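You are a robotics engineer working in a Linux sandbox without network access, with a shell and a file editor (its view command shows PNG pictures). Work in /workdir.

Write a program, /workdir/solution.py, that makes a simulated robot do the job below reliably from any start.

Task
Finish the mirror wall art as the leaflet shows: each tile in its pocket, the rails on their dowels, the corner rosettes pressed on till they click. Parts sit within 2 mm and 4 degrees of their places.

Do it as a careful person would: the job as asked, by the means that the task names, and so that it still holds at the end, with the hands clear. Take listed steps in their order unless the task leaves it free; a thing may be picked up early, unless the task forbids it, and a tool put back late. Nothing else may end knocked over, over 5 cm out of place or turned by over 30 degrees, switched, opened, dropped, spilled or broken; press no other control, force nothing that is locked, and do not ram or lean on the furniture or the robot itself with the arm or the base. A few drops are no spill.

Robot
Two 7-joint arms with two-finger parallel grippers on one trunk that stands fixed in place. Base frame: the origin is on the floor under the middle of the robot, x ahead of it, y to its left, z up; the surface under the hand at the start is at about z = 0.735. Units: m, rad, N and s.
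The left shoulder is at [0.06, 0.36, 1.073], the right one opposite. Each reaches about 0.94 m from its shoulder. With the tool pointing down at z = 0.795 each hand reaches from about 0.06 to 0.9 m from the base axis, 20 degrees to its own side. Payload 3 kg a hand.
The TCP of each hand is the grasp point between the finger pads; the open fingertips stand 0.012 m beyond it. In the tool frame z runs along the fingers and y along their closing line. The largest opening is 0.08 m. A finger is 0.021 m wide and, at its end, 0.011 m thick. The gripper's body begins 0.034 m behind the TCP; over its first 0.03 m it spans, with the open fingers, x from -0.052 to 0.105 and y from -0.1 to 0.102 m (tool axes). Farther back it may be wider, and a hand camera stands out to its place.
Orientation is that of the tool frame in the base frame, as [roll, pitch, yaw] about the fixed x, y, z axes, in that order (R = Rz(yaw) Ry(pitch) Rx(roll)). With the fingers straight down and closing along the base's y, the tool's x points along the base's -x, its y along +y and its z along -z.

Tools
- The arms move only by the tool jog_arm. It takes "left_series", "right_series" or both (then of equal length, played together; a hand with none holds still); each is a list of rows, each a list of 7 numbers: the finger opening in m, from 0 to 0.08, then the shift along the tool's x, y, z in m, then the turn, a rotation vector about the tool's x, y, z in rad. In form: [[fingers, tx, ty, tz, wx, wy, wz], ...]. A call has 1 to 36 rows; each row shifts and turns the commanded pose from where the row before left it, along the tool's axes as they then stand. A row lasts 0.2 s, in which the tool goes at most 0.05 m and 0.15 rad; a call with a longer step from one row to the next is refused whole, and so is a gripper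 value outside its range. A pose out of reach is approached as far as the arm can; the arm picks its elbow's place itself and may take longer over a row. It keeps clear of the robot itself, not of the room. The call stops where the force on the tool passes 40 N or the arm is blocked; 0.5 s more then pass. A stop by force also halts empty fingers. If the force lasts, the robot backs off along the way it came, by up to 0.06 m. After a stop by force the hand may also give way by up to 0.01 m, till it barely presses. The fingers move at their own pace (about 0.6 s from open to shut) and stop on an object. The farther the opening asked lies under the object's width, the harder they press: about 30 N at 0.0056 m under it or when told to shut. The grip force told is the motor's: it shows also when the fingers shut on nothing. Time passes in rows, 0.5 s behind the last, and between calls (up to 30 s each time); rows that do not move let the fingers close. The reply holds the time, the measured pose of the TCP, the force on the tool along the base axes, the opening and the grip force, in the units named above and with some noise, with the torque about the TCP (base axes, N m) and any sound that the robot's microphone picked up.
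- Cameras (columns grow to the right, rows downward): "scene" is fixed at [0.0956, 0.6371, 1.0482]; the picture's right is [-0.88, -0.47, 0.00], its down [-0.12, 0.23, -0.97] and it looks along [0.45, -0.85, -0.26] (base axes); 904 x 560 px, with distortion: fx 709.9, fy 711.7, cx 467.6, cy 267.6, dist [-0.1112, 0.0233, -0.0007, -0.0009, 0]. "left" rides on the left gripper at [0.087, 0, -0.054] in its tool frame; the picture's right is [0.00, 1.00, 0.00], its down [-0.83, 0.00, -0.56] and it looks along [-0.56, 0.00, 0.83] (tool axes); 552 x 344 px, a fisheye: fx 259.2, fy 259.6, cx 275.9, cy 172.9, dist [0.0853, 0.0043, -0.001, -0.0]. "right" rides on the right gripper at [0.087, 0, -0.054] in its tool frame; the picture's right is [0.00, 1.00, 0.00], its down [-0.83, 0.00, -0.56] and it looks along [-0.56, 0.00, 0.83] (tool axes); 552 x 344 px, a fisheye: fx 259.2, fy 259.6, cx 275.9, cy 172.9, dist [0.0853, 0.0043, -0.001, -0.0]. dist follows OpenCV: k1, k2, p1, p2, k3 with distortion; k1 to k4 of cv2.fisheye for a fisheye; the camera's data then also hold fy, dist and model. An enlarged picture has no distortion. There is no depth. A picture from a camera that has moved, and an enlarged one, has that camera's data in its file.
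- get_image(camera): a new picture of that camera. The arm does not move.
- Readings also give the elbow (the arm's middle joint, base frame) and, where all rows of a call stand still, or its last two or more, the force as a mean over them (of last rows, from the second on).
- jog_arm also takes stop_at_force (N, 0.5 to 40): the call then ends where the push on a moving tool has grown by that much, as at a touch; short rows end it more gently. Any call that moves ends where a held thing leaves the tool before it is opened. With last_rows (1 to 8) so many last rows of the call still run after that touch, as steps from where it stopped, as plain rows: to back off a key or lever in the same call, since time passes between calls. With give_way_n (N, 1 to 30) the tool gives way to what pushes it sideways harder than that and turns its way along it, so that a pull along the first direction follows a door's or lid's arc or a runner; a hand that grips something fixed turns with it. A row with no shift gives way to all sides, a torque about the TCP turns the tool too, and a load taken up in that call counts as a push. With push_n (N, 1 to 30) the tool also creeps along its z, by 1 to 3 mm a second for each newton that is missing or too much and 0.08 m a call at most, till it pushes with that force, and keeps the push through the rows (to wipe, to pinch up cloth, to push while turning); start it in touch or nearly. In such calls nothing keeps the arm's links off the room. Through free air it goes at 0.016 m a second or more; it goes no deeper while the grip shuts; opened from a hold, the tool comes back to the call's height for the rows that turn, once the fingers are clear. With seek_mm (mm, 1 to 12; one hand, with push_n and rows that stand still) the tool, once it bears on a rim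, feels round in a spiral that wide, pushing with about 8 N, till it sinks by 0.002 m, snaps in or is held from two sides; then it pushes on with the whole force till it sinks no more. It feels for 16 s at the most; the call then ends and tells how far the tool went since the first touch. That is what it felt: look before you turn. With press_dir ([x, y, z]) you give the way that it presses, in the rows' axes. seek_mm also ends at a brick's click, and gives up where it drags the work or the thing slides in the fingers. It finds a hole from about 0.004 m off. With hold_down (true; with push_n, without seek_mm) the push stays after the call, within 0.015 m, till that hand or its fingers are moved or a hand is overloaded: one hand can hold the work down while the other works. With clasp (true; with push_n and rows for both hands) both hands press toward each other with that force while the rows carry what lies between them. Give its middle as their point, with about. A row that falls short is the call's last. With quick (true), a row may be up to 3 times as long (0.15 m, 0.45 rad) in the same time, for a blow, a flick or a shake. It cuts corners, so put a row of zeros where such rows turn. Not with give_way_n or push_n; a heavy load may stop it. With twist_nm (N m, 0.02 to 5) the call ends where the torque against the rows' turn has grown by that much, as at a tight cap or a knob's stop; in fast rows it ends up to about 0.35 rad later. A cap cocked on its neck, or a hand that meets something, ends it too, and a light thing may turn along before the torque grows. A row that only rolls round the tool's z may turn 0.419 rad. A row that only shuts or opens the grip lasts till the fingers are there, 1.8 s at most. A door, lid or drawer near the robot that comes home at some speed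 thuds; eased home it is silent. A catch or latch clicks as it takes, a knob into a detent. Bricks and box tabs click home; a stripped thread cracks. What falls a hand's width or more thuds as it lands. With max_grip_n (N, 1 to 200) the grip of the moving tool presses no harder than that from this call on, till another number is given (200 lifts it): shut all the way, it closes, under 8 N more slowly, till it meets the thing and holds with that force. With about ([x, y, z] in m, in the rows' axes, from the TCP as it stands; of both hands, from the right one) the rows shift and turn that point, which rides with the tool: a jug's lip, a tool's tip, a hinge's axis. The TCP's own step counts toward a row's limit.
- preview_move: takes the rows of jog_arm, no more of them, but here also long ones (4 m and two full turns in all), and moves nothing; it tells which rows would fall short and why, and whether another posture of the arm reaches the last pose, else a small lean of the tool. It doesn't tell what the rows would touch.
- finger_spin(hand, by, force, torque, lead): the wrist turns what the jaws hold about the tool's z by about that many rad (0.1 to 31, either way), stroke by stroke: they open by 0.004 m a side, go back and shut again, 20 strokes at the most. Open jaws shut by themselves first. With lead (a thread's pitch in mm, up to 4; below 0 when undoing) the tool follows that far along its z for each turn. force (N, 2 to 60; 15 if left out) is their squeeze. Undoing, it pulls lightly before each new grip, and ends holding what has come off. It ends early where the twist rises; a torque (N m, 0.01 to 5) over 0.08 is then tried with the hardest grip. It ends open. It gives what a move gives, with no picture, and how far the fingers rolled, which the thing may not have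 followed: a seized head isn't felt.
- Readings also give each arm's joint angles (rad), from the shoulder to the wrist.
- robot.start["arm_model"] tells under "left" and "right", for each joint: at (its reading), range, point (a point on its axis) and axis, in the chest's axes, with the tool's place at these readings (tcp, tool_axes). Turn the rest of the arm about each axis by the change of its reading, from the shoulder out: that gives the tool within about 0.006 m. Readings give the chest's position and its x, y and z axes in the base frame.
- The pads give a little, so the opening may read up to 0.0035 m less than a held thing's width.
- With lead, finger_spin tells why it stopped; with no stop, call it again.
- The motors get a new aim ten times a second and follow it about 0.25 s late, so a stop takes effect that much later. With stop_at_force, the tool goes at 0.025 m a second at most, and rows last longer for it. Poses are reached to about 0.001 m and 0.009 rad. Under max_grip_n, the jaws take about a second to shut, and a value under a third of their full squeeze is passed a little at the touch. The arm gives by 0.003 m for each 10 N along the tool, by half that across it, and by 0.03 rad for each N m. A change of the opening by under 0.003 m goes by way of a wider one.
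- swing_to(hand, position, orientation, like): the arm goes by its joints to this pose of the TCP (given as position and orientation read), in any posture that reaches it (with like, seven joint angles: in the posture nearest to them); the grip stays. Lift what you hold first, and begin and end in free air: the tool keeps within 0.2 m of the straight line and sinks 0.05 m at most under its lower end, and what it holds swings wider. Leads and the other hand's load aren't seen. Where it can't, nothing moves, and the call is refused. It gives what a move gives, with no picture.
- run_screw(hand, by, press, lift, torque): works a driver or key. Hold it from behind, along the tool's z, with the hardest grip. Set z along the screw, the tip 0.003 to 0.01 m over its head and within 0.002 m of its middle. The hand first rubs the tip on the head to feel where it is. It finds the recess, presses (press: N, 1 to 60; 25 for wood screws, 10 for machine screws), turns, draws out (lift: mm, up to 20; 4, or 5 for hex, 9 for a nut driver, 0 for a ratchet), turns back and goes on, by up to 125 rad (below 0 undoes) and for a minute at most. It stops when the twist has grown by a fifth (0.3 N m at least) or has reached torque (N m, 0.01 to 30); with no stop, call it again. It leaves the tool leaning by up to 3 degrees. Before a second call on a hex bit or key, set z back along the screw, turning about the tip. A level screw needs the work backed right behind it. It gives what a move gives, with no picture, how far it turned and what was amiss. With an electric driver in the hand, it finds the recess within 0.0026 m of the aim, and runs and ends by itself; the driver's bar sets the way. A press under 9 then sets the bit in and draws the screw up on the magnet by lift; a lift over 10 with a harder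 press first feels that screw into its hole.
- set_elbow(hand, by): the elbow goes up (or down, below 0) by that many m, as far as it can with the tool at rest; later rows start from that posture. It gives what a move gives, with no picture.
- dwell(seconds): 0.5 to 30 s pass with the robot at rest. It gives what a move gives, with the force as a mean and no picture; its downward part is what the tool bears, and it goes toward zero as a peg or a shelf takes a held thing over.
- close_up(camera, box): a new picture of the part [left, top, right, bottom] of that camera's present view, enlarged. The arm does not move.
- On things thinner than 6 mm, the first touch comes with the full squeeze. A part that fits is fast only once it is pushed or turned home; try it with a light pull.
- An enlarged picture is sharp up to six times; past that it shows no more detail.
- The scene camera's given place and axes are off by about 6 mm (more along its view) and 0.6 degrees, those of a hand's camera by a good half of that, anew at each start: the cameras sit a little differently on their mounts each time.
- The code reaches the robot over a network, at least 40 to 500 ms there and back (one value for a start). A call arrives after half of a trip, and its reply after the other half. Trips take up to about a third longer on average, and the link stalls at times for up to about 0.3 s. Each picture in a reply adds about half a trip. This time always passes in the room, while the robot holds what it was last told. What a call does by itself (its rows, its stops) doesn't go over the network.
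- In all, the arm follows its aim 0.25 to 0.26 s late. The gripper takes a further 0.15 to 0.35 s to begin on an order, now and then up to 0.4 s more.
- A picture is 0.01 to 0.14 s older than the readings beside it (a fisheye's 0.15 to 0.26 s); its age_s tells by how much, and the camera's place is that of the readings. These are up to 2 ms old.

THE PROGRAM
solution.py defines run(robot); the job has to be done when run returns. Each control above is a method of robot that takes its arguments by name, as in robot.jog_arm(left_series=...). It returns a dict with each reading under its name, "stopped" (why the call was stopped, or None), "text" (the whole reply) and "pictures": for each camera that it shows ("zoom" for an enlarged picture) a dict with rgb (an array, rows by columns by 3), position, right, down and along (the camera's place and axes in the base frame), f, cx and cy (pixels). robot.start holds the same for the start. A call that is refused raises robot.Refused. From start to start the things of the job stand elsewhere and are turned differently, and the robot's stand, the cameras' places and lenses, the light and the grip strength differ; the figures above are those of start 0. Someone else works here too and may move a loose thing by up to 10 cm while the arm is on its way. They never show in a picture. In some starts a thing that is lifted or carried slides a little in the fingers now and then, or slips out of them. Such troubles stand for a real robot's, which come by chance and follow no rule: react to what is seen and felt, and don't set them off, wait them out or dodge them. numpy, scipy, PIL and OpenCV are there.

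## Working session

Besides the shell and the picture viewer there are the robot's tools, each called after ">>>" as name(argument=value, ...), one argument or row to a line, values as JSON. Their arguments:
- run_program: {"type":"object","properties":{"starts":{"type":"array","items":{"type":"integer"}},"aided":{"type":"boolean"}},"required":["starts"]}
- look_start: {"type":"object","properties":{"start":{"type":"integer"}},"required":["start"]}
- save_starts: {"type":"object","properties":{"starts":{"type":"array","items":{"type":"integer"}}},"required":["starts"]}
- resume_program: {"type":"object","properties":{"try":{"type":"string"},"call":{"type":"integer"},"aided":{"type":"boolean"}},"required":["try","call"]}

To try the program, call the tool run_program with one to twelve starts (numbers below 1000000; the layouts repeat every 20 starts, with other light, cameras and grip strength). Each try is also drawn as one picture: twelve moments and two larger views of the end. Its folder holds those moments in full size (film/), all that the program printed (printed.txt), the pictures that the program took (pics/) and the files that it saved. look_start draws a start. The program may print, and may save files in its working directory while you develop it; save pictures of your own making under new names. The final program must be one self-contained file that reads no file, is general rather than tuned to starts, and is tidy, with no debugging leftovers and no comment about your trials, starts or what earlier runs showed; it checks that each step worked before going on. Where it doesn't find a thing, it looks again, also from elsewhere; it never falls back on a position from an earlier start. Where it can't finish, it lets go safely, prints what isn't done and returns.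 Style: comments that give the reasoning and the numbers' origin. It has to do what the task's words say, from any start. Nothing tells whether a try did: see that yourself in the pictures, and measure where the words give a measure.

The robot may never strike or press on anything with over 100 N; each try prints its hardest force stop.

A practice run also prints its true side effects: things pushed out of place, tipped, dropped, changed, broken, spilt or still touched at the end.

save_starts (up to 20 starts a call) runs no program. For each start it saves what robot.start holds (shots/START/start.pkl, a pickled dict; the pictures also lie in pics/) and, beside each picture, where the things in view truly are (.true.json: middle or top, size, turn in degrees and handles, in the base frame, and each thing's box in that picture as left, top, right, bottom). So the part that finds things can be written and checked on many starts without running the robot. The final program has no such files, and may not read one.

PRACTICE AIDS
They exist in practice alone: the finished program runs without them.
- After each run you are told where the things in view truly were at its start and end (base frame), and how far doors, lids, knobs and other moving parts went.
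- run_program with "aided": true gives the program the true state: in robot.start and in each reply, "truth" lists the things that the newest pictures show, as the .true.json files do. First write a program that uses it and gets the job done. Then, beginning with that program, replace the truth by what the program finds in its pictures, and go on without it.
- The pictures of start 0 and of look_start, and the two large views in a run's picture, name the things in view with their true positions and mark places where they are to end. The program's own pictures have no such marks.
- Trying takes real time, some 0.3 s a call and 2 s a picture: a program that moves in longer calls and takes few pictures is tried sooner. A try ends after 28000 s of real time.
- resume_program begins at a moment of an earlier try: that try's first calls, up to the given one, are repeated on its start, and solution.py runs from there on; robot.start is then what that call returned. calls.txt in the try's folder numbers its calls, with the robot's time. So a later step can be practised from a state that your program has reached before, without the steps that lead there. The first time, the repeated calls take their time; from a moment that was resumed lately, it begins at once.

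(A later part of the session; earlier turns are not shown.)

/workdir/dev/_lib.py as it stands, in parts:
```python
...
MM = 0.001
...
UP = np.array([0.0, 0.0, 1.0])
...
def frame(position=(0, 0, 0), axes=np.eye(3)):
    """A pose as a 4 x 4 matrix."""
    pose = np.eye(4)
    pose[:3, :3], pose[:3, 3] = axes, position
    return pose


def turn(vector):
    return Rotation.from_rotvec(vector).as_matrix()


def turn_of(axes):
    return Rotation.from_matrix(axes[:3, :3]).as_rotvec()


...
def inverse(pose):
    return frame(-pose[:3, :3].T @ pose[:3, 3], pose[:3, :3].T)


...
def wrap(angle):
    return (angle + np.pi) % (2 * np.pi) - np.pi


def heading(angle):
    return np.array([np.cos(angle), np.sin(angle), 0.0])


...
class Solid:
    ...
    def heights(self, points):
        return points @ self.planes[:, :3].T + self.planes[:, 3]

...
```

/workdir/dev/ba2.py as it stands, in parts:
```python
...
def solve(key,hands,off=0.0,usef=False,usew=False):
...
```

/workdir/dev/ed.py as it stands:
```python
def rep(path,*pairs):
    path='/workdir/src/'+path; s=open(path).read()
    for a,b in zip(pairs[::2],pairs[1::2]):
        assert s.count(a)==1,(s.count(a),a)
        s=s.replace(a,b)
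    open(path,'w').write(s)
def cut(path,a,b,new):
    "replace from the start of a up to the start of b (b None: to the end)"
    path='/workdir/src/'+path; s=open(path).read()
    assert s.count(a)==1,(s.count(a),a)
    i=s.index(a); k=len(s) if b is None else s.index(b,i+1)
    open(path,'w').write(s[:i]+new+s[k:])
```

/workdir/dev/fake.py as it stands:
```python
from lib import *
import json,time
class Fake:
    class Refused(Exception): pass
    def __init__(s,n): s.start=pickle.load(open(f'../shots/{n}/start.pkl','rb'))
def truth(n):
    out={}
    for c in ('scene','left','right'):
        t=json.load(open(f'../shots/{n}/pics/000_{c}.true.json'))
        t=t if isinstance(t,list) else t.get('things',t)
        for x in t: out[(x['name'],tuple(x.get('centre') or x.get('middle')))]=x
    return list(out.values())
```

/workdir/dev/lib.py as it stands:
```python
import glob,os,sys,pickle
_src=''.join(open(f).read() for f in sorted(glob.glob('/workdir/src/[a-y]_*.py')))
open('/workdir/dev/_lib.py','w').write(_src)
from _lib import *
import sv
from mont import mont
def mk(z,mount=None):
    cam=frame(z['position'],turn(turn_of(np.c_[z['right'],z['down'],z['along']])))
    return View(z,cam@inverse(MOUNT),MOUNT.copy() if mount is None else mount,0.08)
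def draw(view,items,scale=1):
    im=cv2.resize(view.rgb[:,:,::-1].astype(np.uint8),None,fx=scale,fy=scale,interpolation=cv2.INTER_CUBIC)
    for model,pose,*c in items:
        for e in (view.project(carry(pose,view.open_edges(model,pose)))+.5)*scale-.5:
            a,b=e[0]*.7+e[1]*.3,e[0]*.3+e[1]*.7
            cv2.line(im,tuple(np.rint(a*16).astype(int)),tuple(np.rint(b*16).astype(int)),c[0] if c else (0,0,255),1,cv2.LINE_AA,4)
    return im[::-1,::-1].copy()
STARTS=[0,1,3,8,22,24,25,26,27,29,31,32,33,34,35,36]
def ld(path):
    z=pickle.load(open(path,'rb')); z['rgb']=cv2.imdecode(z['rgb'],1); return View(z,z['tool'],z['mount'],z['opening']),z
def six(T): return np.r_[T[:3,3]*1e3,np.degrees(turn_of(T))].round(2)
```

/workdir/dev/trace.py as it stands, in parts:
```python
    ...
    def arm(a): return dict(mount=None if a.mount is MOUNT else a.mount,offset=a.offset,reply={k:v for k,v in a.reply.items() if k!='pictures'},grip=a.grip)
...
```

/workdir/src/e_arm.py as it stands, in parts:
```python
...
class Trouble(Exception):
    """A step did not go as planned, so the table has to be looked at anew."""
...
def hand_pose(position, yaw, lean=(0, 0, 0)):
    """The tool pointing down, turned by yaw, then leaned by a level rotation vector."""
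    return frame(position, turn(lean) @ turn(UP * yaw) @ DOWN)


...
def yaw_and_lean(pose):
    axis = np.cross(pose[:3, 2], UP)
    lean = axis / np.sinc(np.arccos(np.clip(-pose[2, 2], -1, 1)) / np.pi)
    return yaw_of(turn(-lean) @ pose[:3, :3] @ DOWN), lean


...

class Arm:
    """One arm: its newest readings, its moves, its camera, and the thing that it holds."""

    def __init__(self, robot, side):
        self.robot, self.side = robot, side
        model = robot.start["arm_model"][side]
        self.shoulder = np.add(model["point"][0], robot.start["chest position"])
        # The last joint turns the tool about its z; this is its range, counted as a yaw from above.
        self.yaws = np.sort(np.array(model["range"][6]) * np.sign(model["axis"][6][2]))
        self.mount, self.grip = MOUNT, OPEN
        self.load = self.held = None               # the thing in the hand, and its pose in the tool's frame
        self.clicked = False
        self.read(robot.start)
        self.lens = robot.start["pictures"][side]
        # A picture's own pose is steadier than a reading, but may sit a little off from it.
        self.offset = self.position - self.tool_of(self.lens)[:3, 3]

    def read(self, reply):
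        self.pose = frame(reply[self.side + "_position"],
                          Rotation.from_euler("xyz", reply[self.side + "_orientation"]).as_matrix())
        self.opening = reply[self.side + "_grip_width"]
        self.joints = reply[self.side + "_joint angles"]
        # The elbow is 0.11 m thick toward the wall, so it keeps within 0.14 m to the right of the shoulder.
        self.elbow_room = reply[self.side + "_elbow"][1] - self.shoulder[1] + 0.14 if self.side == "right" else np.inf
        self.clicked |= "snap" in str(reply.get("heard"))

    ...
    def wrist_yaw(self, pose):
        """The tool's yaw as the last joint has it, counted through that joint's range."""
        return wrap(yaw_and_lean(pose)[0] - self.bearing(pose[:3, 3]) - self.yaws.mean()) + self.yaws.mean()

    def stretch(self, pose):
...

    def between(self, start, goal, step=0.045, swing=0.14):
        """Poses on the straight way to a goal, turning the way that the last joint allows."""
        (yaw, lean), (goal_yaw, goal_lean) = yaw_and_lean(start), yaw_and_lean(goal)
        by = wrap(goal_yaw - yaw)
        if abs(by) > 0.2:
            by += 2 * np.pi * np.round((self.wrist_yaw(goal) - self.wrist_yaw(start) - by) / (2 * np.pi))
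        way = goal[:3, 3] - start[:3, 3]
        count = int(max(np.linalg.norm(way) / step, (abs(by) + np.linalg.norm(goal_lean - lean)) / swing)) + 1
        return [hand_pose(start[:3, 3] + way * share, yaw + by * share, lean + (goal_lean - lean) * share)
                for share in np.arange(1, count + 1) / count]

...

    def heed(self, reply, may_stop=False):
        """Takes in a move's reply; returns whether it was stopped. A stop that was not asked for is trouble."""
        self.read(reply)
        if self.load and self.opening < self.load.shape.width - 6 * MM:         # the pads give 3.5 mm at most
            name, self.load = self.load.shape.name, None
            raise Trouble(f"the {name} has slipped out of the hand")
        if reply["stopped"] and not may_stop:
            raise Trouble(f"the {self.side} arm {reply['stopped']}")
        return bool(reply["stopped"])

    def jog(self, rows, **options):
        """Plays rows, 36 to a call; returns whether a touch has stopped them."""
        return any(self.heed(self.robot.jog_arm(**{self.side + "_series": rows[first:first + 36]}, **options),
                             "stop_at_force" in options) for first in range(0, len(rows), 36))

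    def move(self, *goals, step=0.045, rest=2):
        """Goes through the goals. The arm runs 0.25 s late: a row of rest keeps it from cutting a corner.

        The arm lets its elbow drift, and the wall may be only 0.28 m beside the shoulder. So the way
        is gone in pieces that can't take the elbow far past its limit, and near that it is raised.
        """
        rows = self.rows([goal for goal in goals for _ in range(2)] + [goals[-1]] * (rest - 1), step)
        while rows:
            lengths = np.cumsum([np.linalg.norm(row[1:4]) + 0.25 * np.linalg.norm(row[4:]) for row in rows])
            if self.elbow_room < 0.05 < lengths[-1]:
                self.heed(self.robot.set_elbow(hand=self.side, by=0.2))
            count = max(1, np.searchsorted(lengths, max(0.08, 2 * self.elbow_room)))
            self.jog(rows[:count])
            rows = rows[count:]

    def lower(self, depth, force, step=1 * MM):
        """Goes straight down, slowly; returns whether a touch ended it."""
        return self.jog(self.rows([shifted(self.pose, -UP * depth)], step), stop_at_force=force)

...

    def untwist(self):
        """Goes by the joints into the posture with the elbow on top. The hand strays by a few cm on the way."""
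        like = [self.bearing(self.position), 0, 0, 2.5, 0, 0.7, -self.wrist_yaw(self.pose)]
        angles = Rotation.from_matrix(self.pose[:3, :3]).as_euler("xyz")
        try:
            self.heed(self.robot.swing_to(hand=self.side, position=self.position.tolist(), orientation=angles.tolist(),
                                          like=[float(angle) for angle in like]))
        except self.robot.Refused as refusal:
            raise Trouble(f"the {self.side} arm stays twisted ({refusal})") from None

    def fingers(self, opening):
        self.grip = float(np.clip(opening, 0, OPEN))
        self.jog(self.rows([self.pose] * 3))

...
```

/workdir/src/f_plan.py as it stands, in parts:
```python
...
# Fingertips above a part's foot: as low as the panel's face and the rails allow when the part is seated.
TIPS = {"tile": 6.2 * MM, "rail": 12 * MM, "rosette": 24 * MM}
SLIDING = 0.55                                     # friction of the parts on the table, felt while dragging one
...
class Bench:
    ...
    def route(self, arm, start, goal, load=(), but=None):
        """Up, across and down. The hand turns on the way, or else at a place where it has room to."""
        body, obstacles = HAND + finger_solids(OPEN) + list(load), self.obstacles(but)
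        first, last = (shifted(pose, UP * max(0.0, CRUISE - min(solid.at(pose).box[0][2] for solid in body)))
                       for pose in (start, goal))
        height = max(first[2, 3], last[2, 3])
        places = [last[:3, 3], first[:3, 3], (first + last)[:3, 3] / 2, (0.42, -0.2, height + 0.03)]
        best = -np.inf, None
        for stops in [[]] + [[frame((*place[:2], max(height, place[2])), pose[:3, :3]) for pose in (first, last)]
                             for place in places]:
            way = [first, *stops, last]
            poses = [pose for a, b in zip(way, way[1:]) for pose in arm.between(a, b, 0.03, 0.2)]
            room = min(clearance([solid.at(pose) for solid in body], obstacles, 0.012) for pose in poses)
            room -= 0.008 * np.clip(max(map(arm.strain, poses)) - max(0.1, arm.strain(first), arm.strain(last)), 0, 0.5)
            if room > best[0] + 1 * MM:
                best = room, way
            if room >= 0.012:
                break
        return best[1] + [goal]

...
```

```bash
cd /workdir/dev; python3 -c "
from fake import *
for n in (4,):
    for t in truth(n): print(t)
" | cut -c1-260; ls ../runs/ | head -40; ls ../runs/0[01]*_start8
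```

```text
{'name': 'painted art panel', 'centre': [0.355, -0.243, 0.745], 'size': [0.298, 0.218, 0.021], 'yaw': -87.0, 'tilt': 0, 'foot_top_z': [0.735, 0.756], 'box': [304, -108, 561, 108]}
{'name': 'gold mirror tile', 'centre': [0.607, 0.153, 0.742], 'size': [0.047, 0.02, 0.014], 'yaw': 65.0, 'tilt': 0, 'foot_top_z': [0.735, 0.749], 'box': [538, 158, 553, 173]}
{'name': 'black mirror tile', 'centre': [0.513, -0.061, 0.742], 'size': [0.04, 0.02, 0.014], 'yaw': -76.0, 'tilt': 0, 'foot_top_z': [0.735, 0.749], 'box': [485, 109, 508, 128]}
{'name': 'silver mirror tile', 'centre': [0.48, 0.216, 0.742], 'size': [0.057, 0.02, 0.014], 'yaw': -27.0, 'tilt': 0, 'foot_top_z': [0.735, 0.749], 'box': [574, 103, 597, 133]}
{'name': 'silver mirror tile', 'centre': [0.29, 0.064, 0.742], 'size': [0.053, 0.03, 0.014], 'yaw': 80.0, 'tilt': 0, 'foot_top_z': [0.735, 0.749], 'box': [557, -14, 583, 23]}
{'name': 'gold mirror tile', 'centre': [0.285, -0.013, 0.742], 'size': [0.06, 0.03, 0.014], 'yaw': -89.0, 'tilt': 0, 'foot_top_z': [0.735, 0.749], 'box': [526, -32, 570, 11]}
{'name': 'silver mirror tile', 'centre': [0.417, 0.017, 0.742], 'size': [0.05, 0.03, 0.014], 'yaw': -55.0, 'tilt': 0, 'foot_top_z': [0.735, 0.749], 'box': [526, 51, 557, 87]}
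{'name': 'black mirror tile', 'centre': [0.347, 0.188, 0.742], 'size': [0.061, 0.03, 0.014], 'yaw': -111.0, 'tilt': 0, 'foot_top_z': [0.735, 0.749]}
{'name': 'black mirror tile', 'centre': [0.505, 0.152, 0.742], 'size': [0.055, 0.024, 0.014], 'yaw': 35.0, 'tilt': 0, 'foot_top_z': [0.735, 0.749], 'box': [556, 108, 573, 137]}
{'name': 'silver mirror tile', 'centre': [0.43, 0.164, 0.742], 'size': [0.045, 0.024, 0.014], 'yaw': -9.0, 'tilt': 0, 'foot_top_z': [0.735, 0.749], 'box': [573, 75, 592, 107]}
{'name': 'gold mirror tile', 'centre': [0.349, -0.006, 0.742], 'size': [0.058, 0.024, 0.014], 'yaw': -88.0, 'tilt': 0, 'foot_top_z': [0.735, 0.749], 'box': [529, 16, 564, 46]}
{'name': 'long frame rail', 'centre': [0.361, -0.434, 0.746], 'size': [0.243, 0.018, 0.022], 'yaw': 3.0, 'tilt': 0, 'foot_top_z': [0.735, 0.757], 'box': [261, -112, 291, 90]}
{'name': 'long frame rail', 'centre': [0.422, -0.508, 0.746], 'size': [0.243, 0.018, 0.022], 'yaw': -1.0, 'tilt': 0, 'foot_top_z': [0.735, 0.757], 'box': [195, -59, 243, 133]}
{'name': 'short frame rail', 'centre': [0.311, -0.623, 0.746], 'size': [0.163, 0.018, 0.022], 'yaw': 3.0, 'tilt': 0, 'foot_top_z': [0.735, 0.757], 'box': [70, -112, 179, 42]}
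{'name': 'short frame rail', 'centre': [0.428, -0.563, 0.746], 'size': [0.163, 0.018, 0.022], 'yaw': 5.0, 'tilt': 0, 'foot_top_z': [0.735, 0.757], 'box': [146, -18, 211, 113]}
{'name': 'corner rosette', 'centre': [0.578, -0.104, 0.754], 'size': [0.036, 0.036, 0.038], 'yaw': -129.0, 'tilt': 0, 'foot_top_z': [0.735, 0.773], 'box': [455, 142, 480, 167]}
002_start1
003_start0
004_start0
005_start0
006_start0
006_start1
006_start3
006_start8
007_start0
008_start1
008_start8
009_start1
010_start10
011_start22
011_start24
011_start25
011_start26
011_start27
011_start29
011_start31
011_start32
011_start33
011_start34
011_start35
011_start36
012_start22
012_start26
013_start22
014_start22
014_start25
015_start22
016_start22
016_start24
017_start22
017_start24
018_start22
019_start22
019_start24
020_start24
021_start18
../runs/006_start8:
calls.txt
film
film.png
pics
printed.txt
solution.py
survey.pkl

../runs/008_start8:
a.pkl
a_right.png
b0.pkl
b0_right.png
b1.pkl
b1_right.png
b2.pkl
b2_right.png
calls.txt
film
film.png
pics
printed.txt
solution.py
```

```bash
cd /workdir; cp -r src src_ctx5; cd dev; cat > /tmp/e1.py <<'E'
from ed import *
rep('e_arm.py','''class Arm:
    """One arm: its newest readings, its moves, its camera, and the thing that it holds."""
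''','''class Linkage:
    """An arm's joints by the robot's description, to foresee where the elbow goes. It takes many postures at once."""

    def __init__(self, model, chest):
        self.points, self.axes, self.angles = np.add(model["point"], chest), np.array(model["axis"]), model["at"]
        self.lows, self.highs = np.transpose(model["range"])
        self.tool = frame(np.add(model["tcp"], chest), turn(turn_of(np.transpose(model["tool_axes"]))))

    def place(self, postures):
        """The tool's poses, and each joint's point and axis."""
        moves = np.tile(np.eye(4), (len(postures), 7, 1, 1))
        turns, shifts = moves[..., :3, :3], moves[..., :3, 3]
        turns[:] = turn(((postures - self.angles)[..., None] * self.axes).reshape(-1, 3)).reshape(turns.shape)
        shifts[:] = self.points - np.einsum("njab,jb->nja", turns, self.points)
        for joint in range(1, 7):
            moves[:, joint] = moves[:, joint - 1] @ moves[:, joint]
        points, axes = np.einsum("njab,sjb->snja", turns, [self.points, self.axes])
        return moves[:, -1] @ self.tool, points + shifts, axes

    @staticmethod
    def errors(tools, goals):
        turns = Rotation.from_matrix(goals[..., :3, :3] @ tools[:, :3, :3].swapaxes(1, 2))
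        return np.c_[goals[..., :3, 3] - tools[:, :3, 3], turns.as_rotvec()]

    def step(self, postures, goal):
        """The robot makes the least change of its joints; one that is at its limit leaves the work to the others."""
        tools, points, axes = self.place(postures)
        errors = self.errors(tools, goal)
        gains = np.concatenate([np.cross(axes, tools[:, None, :3, 3] - points), axes], -1)
        change, free = np.zeros(postures.shape), np.ones(postures.shape, bool)
        for _ in range(2):
            used, rest = gains * free[..., None], errors - np.einsum("njk,nj->nk", gains, change * ~free)
            solved = used @ np.linalg.solve(used.swapaxes(1, 2) @ used + 1e-4 * np.eye(6), rest[..., None])
            wanted = postures + change * ~free + solved[..., 0]
            change, free = wanted.clip(self.lows, self.highs) - postures, (self.lows < wanted) & (wanted < self.highs)
        return postures + change

    def play(self, postures, poses, obstacles):
        """Leads the arm along poses from each of the postures; returns the least room that each has to spare.

        The links count as balls of 0.055 m radius: two at the elbow, and four along the forearm, which
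        passes beside the wrist. They are to keep 0.01 m off things. A joint near its limit takes from the room.
        """
        count, passed = len(postures), []
        for pose in poses:
            postures = self.step(self.step(postures, pose), pose)
            passed.append(postures)
        postures = np.concatenate(passed)
        tools, points, axes = self.place(postures)
        balls = np.array([points[:, 3] + side * axes[:, 3] for side in (-0.055, 0.055)] +
                         [points[:, 5] - back * axes[:, 4] + side * axes[:, 5]
                          for back, side in ((0, 0), (0, 0.075), (0.1, 0.06), (0.24, 0))])
        gaps = np.min([solid.heights(balls).max(-1).min(0) for solid in obstacles], 0) - 0.065
        limits = np.minimum(postures - self.lows, self.highs - postures).min(1)
        misses = np.linalg.norm(self.errors(tools, np.repeat(poses, count, 0)) * np.repeat([1, 0.2], 3), axis=1)
        return np.minimum(gaps, np.where(misses > 1.5 * MM, -misses, 5 * MM + 0.15 * limits)).reshape(-1, count).min(0)


class Arm:
    """One arm: its newest readings, its moves, its camera, and the thing that it holds."""
''',
'''        model = robot.start["arm_model"][side]
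        self.shoulder = np.add(model["point"][0], robot.start["chest position"])
        # The last joint turns the tool about its z; this is its range, counted as a yaw from above.
        self.yaws = np.sort(np.array(model["range"][6]) * np.sign(model["axis"][6][2]))
''','''        self.linkage = Linkage(robot.start["arm_model"][side], robot.start["chest position"])
        self.shoulder = self.linkage.points[0]
        # The last joint turns the tool about its z, which points down; this is its range as a yaw.
        self.yaws = -np.array([self.linkage.highs[6], self.linkage.lows[6]])
''',
'''        self.joints = reply[self.side + "_joint angles"]
        # The elbow is 0.11 m thick toward the wall, so it keeps within 0.14 m to the right of the shoulder.
        self.elbow_room = reply[self.side + "_elbow"][1] - self.shoulder[1] + 0.14 if self.side == "right" else np.inf
''','''        self.joints = np.array(reply[self.side + "_joint angles"])
''',
'''        return wrap(yaw_and_lean(pose)[0] - self.bearing(pose[:3, 3]) - self.yaws.mean()) + self.yaws.mean()
''','''        x, y, _ = (self.shoulder - pose[:3, 3]) @ pose[:3, :3]
        return wrap(np.arctan2(y, x) - self.yaws.mean()) + self.yaws.mean()
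''')
cut('e_arm.py','    def between(','    def heed(','''    def between(self, start, goal, step, swing):
        """Poses on the straight way to a goal, turning the way that the last joint allows."""
        (yaw, lean), (goal_yaw, goal_lean) = yaw_and_lean(start), yaw_and_lean(goal)
        by = wrap(goal_yaw - yaw)
        if abs(by) > 0.2:
            by += 2 * np.pi * np.round((self.wrist_yaw(goal) - self.wrist_yaw(start) - by) / (2 * np.pi))
        way = goal[:3, 3] - start[:3, 3]
        count = int(max(np.linalg.norm(way) / step, (abs(by) + np.linalg.norm(goal_lean - lean)) / swing)) + 1
        return [hand_pose(start[:3, 3] + way * share, yaw + by * share, lean + (goal_lean - lean) * share)
                for share in np.arange(1, count + 1) / count]

    def along(self, way, step=0.03, swing=0.2):
        """Poses along a way, from its first one on."""
        return way[:1] + [pose for a, b in zip(way, way[1:]) for pose in self.between(a, b, step, swing)]

    def rows(self, goals, step=0.045, swing=0.14):
        """The rows that lead from the present pose through the goals."""
        poses = self.along([self.pose, *goals], step, swing)
        steps = [inverse(a) @ b for a, b in zip(poses, poses[1:])]
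        return [[float(value) for value in (self.grip, *by[:3, 3], *turn_of(by))] for by in steps]

    def stage(self, like):
        """A pose in free air before the shoulder, with the wrist turned about as in another pose."""
        bearing = -0.25 * np.sign(self.shoulder[1])
        yaw = np.clip(self.wrist_yaw(like), *(self.yaws + (0.9, -0.9)))
        return hand_pose(self.shoulder + 0.43 * heading(bearing) - 0.06 * UP, bearing + yaw)

    def postures(self, stage):
        """Ways to hold the tool at a stage, the one with the elbow on top first, then with it ever farther aside."""
        sides = np.array([side * k for k in range(9) for side in (1, -1)][1:]) * 0.2
        postures = np.tile([self.bearing(stage[:3, 3]), -0.4, 0, 2.5, 0, 1, -self.wrist_yaw(stage)], (len(sides), 1))
        for _ in range(10):
            postures = self.linkage.step(postures + np.outer(sides / 10, (-1, 0, 1, 0, 0, 0, 0)), stage)
        return self.linkage.step(self.linkage.step(postures, stage), stage)

    def can_follow(self, goals):
        """Asks the robot, which also knows where the arm would meet itself, and moves nothing for it."""
        try:
            reply = self.robot.preview_move(**{self.side + "_series": self.rows(goals, 0.3, 1.0)})
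        except self.robot.Refused:
            return False
        return not reply.get(self.side + " hand would fall short")

''')
cut('e_arm.py','    def move(','    def lower(','''    def move(self, *goals, step=0.045, rest=2):
        """Goes through the goals. The arm runs 0.25 s late: a row of rest keeps it from cutting a corner."""
        self.jog(self.rows([goal for goal in goals for _ in range(2)] + [goals[-1]] * (rest - 1), step))

''')
cut('e_arm.py','    def untwist(','    def fingers(','''    def raise_elbow(self):
        self.heed(self.robot.set_elbow(hand=self.side, by=0.2))

    def swing(self, stage, posture):
        angles = Rotation.from_matrix(stage[:3, :3]).as_euler("xyz")
        try:
            self.heed(self.robot.swing_to(hand=self.side, position=stage[:3, 3].tolist(), orientation=angles.tolist(),
                                          like=posture.tolist()))
        except self.robot.Refused as refusal:
            raise Trouble(f"the {self.side} arm can't change its posture ({refusal})") from None

''')
rep('f_plan.py','''            poses = [pose for a, b in zip(way, way[1:]) for pose in arm.between(a, b, 0.03, 0.2)]
''','''            poses = arm.along(way)
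''','''"rail": 12 * MM, "rosette"''','''"rail": 13 * MM, "rosette"''')
E
python3 /tmp/e1.py; cat > an27.py <<'E'
from fake import *
r=Fake(4)
for side in ('right','left'):
    a=Arm(r,side); st=a.stage(a.pose); t=time.time(); ps=a.postures(st); print(time.time()-t)
    T,p,ax=a.linkage.place(ps)
    for q,tt,pp in zip(ps,T,p): print(q.round(2),(pp[3]-a.shoulder).round(2),np.abs(tt-st).max().round(4))
    print(np.abs(a.linkage.place(a.joints[None])[0][0]-a.pose).max(), a.wrist_yaw(a.pose), a.joints)
E
python3 an27.py
```

```text
Traceback (most recent call last):
  File "/tmp/e1.py", line 1, in <module>
    from ed import *
ModuleNotFoundError: No module named 'ed'
Traceback (most recent call last):
  File "/workdir/dev/an27.py", line 4, in <module>
    a=Arm(r,side); st=a.stage(a.pose); t=time.time(); ps=a.postures(st); print(time.time()-t)
                      ^^^^^^^
AttributeError: 'Arm' object has no attribute 'stage'
```

```bash
cd /workdir/dev; cp /tmp/e1.py _e.py; python3 _e.py; python3 an27.py
```

```text
0.017116546630859375
[ 0.25 -0.28 -0.    2.54 -0.    0.88 -0.19] [-0.01 -0.    0.33] 0.0
[ 0.07 -0.28  0.18  2.53  0.06  0.89 -0.24] [-0.01  0.01  0.33] 0.0
[ 0.43 -0.28 -0.18  2.53 -0.06  0.89 -0.14] [-0.   -0.02  0.33] 0.0
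[-0.11 -0.3   0.36  2.53  0.13  0.89 -0.29] [-0.02  0.03  0.32] 0.0
[ 0.61 -0.3  -0.36  2.53 -0.13  0.89 -0.08] [ 0.   -0.03  0.32] 0.0
[-0.29 -0.32  0.53  2.53  0.21  0.9  -0.34] [-0.02  0.05  0.32] 0.0
[ 0.79 -0.32 -0.53  2.53 -0.21  0.9  -0.03] [ 0.01 -0.05  0.32] 0.0
[-0.45 -0.36  0.69  2.53  0.29  0.92 -0.4 ] [-0.02  0.07  0.32] 0.0
[ 0.95 -0.36 -0.69  2.53 -0.29  0.92  0.03] [ 0.01 -0.07  0.32] 0.0
[-0.6  -0.41  0.83  2.52  0.37  0.94 -0.47] [-0.03  0.09  0.31] 0.0
[ 1.1  -0.41 -0.83  2.52 -0.37  0.94  0.1 ] [ 0.02 -0.09  0.31] 0.0
[-0.72 -0.47  0.95  2.51  0.46  0.97 -0.54] [-0.03  0.12  0.3 ] 0.0
[ 1.22 -0.47 -0.95  2.51 -0.46  0.97  0.17] [ 0.03 -0.12  0.3 ] 0.0
[-0.81 -0.54  1.03  2.51  0.55  1.   -0.6 ] [-0.03  0.14  0.29] 0.0
[ 1.32 -0.54 -1.03  2.51 -0.55  1.    0.23] [ 0.04 -0.14  0.29] 0.0
[-0.88 -0.6   1.09  2.5   0.62  1.04 -0.66] [-0.04  0.16  0.28] 0.0
[ 1.38 -0.6  -1.09  2.5  -0.62  1.04  0.29] [ 0.04 -0.16  0.28] 0.0
0.0012434657606014976 0.18531562047261474 [-1.92e-01 -3.54e-01  5.00e-03  2.52e+00  2.00e-03  9.77e-01 -1.88e-01]
0.01641249656677246
[-0.18 -0.3   0.43  2.53  0.16  0.89  0.48] [-0.02 -0.04  0.32] 0.0
[-0.35 -0.33  0.6   2.53  0.24  0.91  0.42] [-0.02 -0.06  0.32] 0.0
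[-0.   -0.29  0.25  2.53  0.09  0.89  0.53] [-0.01 -0.02  0.33] 0.0
[-0.51 -0.38  0.75  2.53  0.32  0.92  0.35] [-0.02 -0.08  0.32] 0.0
[ 0.18 -0.28  0.07  2.54  0.02  0.88  0.58] [-0.01 -0.    0.33] 0.0
[-0.65 -0.43  0.88  2.52  0.41  0.95  0.28] [-0.03 -0.1   0.31] 0.0
[ 0.36 -0.28 -0.11  2.53 -0.04  0.88  0.63] [-0.    0.01  0.33] 0.0
[-0.77 -0.5   0.99  2.51  0.5   0.98  0.22] [-0.03 -0.13  0.3 ] 0.0
[ 0.54 -0.29 -0.29  2.53 -0.11  0.89  0.68] [-0.    0.03  0.33] 0.0
[-0.85 -0.57  1.06  2.5   0.58  1.02  0.15] [-0.04 -0.15  0.29] 0.0
[ 0.72 -0.31 -0.46  2.53 -0.18  0.9   0.73] [0.   0.04 0.32] 0.0
[-0.91 -0.63  1.11  2.49  0.65  1.06  0.1 ] [-0.04 -0.17  0.28] 0.0
[ 0.89 -0.34 -0.63  2.53 -0.25  0.91  0.79] [0.01 0.06 0.32] 0.0
[-0.96 -0.69  1.15  2.49  0.71  1.1   0.06] [-0.04 -0.19  0.27] 0.0
[ 1.04 -0.39 -0.78  2.52 -0.34  0.93  0.86] [0.02 0.08 0.31] 0.0
[-0.99 -0.73  1.17  2.48  0.75  1.13  0.03] [-0.04 -0.2   0.26] 0.0
[ 1.17 -0.44 -0.9   2.52 -0.42  0.95  0.92] [0.03 0.11 0.31] 0.0
0.0008128284179647061 0.5992156282242362 [ 0.504  0.438  0.115  1.545 -0.052  1.161  0.63 ]
```

```bash
cd /workdir/dev; python3 -c "
from fake import *
for n in (0,4,7):
  for s in ('left','right'):
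    m=Fake(n).start['arm_model'][s]; print(n,s,np.round(m['axis'],1)[[0,2,6]].tolist(),m['range'][6],np.round(m['at'],2))
"; cat > _e.py <<'E'
from ed import *
rep('e_arm.py','''        # The last joint turns the tool about its z, which points down; this is its range as a yaw.
        self.yaws = -np.array([self.linkage.highs[6], self.linkage.lows[6]])
''','''        self.mirror = 1 if side == "right" else -1           # the left arm's angles are those of a mirror image
        # The last joint turns the tool about its z, which points down; this is its range as a yaw.
        self.yaws = np.sort(-self.mirror * np.array([self.linkage.lows[6], self.linkage.highs[6]]))
''','''        bearing = -0.25 * np.sign(self.shoulder[1])
''','''        bearing = 0.25 * self.mirror
''','''        sides = np.array([side * k for k in range(9) for side in (1, -1)][1:]) * 0.2
        postures = np.tile([self.bearing(stage[:3, 3]), -0.4, 0, 2.5, 0, 1, -self.wrist_yaw(stage)], (len(sides), 1))
        for _ in range(10):
            postures = self.linkage.step(postures + np.outer(sides / 10, (-1, 0, 1, 0, 0, 0, 0)), stage)
''','''        twists = np.outer(sorted(np.linspace(-0.2, 0.2, 21), key=abs), (-1, 0, 1, 0, 0, 0, 0))
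        postures = np.array([0.25, -0.3, 0, 2.5, 0, 0.9, -self.mirror * self.wrist_yaw(stage)])
        for _ in range(10):
            postures = self.linkage.step(postures + twists, stage)
''')
E
python3 _e.py; python3 an27.py | sed -n '1,3p;20,27p;43,47p'
```

```text
0 left [[0.0, 0.0, -1.0], [0.3, 0.1, -0.9], [-0.0, 0.0, 1.0]] [-3.64774, 2.07694] [-0.17 -0.36  0.84  2.39  0.31  1.02  0.47]
0 right [[0.0, 0.0, 1.0], [-0.5, 0.1, 0.8], [-0.0, 0.0, -1.0]] [-3.64774, 2.07694] [-0.13 -0.57  0.04  2.79  0.03  0.92 -0.11]
4 left [[0.0, 0.0, -1.0], [-0.4, 0.2, -0.9], [0.0, 0.0, 1.0]] [-3.64774, 2.07694] [ 0.5   0.44  0.12  1.55 -0.05  1.16  0.63]
4 right [[0.0, 0.0, 1.0], [-0.3, 0.1, 0.9], [-0.0, 0.0, -1.0]] [-3.64774, 2.07694] [-0.19 -0.36  0.01  2.52  0.    0.98 -0.19]
7 left [[0.0, 0.0, -1.0], [-0.1, 0.1, -1.0], [0.0, 0.0, 1.0]] [-3.64774, 2.07694] [ 0.44  0.13  0.05  2.14 -0.01  0.87  0.5 ]
7 right [[0.0, 0.0, 1.0], [-0.5, 0.0, 0.9], [0.0, 0.0, -1.0]] [-3.64774, 2.07694] [-0.05 -0.49  0.02  2.61  0.01  1.02 -0.04]
0.01513671875
[ 0.25 -0.28 -0.    2.54 -0.    0.88 -0.19] [-0.01 -0.    0.33] 0.0
[ 0.07 -0.28  0.18  2.53  0.06  0.89 -0.24] [-0.01  0.01  0.33] 0.0
[ 1.43 -0.65 -1.13  2.49 -0.67  1.08  0.33] [ 0.05 -0.17  0.27] 0.0
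[ 1.47 -0.7  -1.15  2.49 -0.72  1.11  0.36] [ 0.06 -0.18  0.26] 0.0
[-0.97 -0.7   1.15  2.49  0.72  1.11 -0.73] [-0.04  0.19  0.26] 0.0
0.0012434657606014976 0.18531562047261474 [-1.92e-01 -3.54e-01  5.00e-03  2.52e+00  2.00e-03  9.77e-01 -1.88e-01]
0.018068552017211914
[ 0.25 -0.28 -0.    2.54  0.    0.88  0.6 ] [-0.01  0.    0.33] 0.0
[ 0.07 -0.28  0.18  2.53  0.06  0.89  0.55] [-0.01 -0.01  0.33] 0.0
[ 0.43 -0.28 -0.18  2.53 -0.06  0.89  0.65] [-0.    0.02  0.33] 0.0
[ 1.43 -0.65 -1.13  2.49 -0.67  1.08  1.11] [0.05 0.17 0.27] 0.0
[ 1.47 -0.7  -1.15  2.49 -0.72  1.11  1.15] [0.06 0.18 0.26] 0.0
[-0.97 -0.7   1.15  2.49  0.72  1.11  0.05] [-0.04 -0.19  0.26] 0.0
0.0008128284179647061 0.5992156282242362 [ 0.504  0.438  0.115  1.545 -0.052  1.161  0.63 ]
```

```bash
cd /workdir/runs; for d in 017_* 024_* 026_* 011_start2*; do echo $d $(stat -c %y $d/solution.py | cut -c12-19) $(stat -c %y $d/v1.pkl 2>/dev/null| cut -c12-19) $(stat -c %y $d/log.txt 2>/dev/null| cut -c12-19) $(stat -c %y $d/film.png | cut -c12-19) $(wc -l < $d/calls.txt) $(ls $d/v*.pkl 2>/dev/null | wc -l); done; df -h /workdir | tail -1; du -sh /workdir/runs
```

```text
017_start22 10:27:59 10:28:07 10:50:20 00:00:00 515 132
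017_start24 10:27:58 10:28:07 10:39:43 00:00:00 213 77
024_start18 11:53:19 11:53:28 11:56:49 00:00:00 93 27
024_start24 11:53:19 11:53:29 11:57:22 00:00:00 98 26
026_start18 12:02:55 12:03:03 12:13:18 00:00:00 283 69
026_start24 12:02:54 12:03:03 12:23:08 00:00:00 557 169
011_start22 08:37:40 00:00:00 59 0
011_start24 08:37:38 00:00:00 62 0
011_start25 08:38:02 00:00:00 59 0
011_start26 08:37:59 00:00:00 59 0
011_start27 08:38:35 00:00:00 59 0
011_start29 08:38:41 00:00:00 62 0
/dev/vda        252G  2.9G   79G   4% /
1.4G	/workdir/runs
```

```bash
cd /workdir/runs/017_start22; sed -n '60,100p' calls.txt | cut -c1-150; python3 - <<'E'
import os,re,numpy as np
rows=[l for l in open('calls.txt')]
print(rows[0][:200],rows[-1][:200])
E
```

```text
60 134.9 s jog_arm
61 137.5 s jog_arm
62 139.2 s jog_arm
63 139.4 s close_up
64 141.3 s jog_arm
65 142.8 s jog_arm
66 145.6 s jog_arm
67 145.8 s close_up
68 150.0 s jog_arm
69 150.2 s close_up
70 151.3 s preview_move
71 155.6 s jog_arm
72 155.8 s close_up
73 157.4 s jog_arm
74 159.7 s jog_arm
75 161.4 s jog_arm
76 168.4 s jog_arm
77 168.6 s close_up
78 170.1 s jog_arm
79 171.3 s jog_arm
80 172.4 s jog_arm
81 175.3 s jog_arm
82 177.1 s jog_arm
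83 178.6 s jog_arm
84 181.7 s jog_arm
85 182.0 s close_up
86 187.1 s jog_arm
87 187.3 s close_up
88 188.3 s preview_move
89 191.5 s jog_arm
90 191.7 s close_up
91 193.2 s jog_arm
92 195.5 s jog_arm
93 196.6 s jog_arm
94 197.8 s jog_arm
95 198.9 s jog_arm
96 200.0 s jog_arm
97 201.7 s jog_arm
98 205.7 s jog_arm
99 205.9 s close_up
100 207.5 s jog_arm
1 3.3 s jog_arm
 515 1060.0 s jog_arm
```

```bash
cd /workdir/runs/017_start22; python3 - <<'E'
import os,re,numpy as np
rows=[l.split() for l in open('calls.txt')]
pics=[(int(r[0]),float(r[1])) for r in rows if r[3]=='close_up']
mt=[os.path.getmtime(f'v{k+1}.pkl') for k in range(len(pics))]
X=[];Y=[]
for k in range(1,len(pics)):
    X.append((1,pics[k][0]-pics[k-1][0]-1,pics[k][1]-pics[k-1][1])); Y.append(mt[k]-mt[k-1])
X=np.array(X);Y=np.array(Y); c=np.linalg.lstsq(X,Y,rcond=None)[0]; print(c,X.sum(0)*c,Y.sum())
print([(p[0],round(p[1]),round(m-mt[0])) for p,m in list(zip(pics,mt))[::6]])
E
```

```text
[0.65479669 0.32589379 1.06903344] [  85.77836604  123.83964207 1123.01962521] 1332.6376333236694
[(3, 6, 0), (15, 26, 26), (28, 79, 97), (63, 139, 173), (87, 187, 229), (126, 251, 347), (153, 307, 409), (186, 366, 485), (223, 435, 573), (250, 481, 631), (278, 530, 693), (302, 576, 743), (335, 627, 792), (353, 672, 827), (372, 725, 882), (384, 748, 907), (404, 789, 960), (429, 849, 1020), (441, 874, 1059), (460, 926, 1134), (482, 980, 1218), (494, 1003, 1259)]
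```

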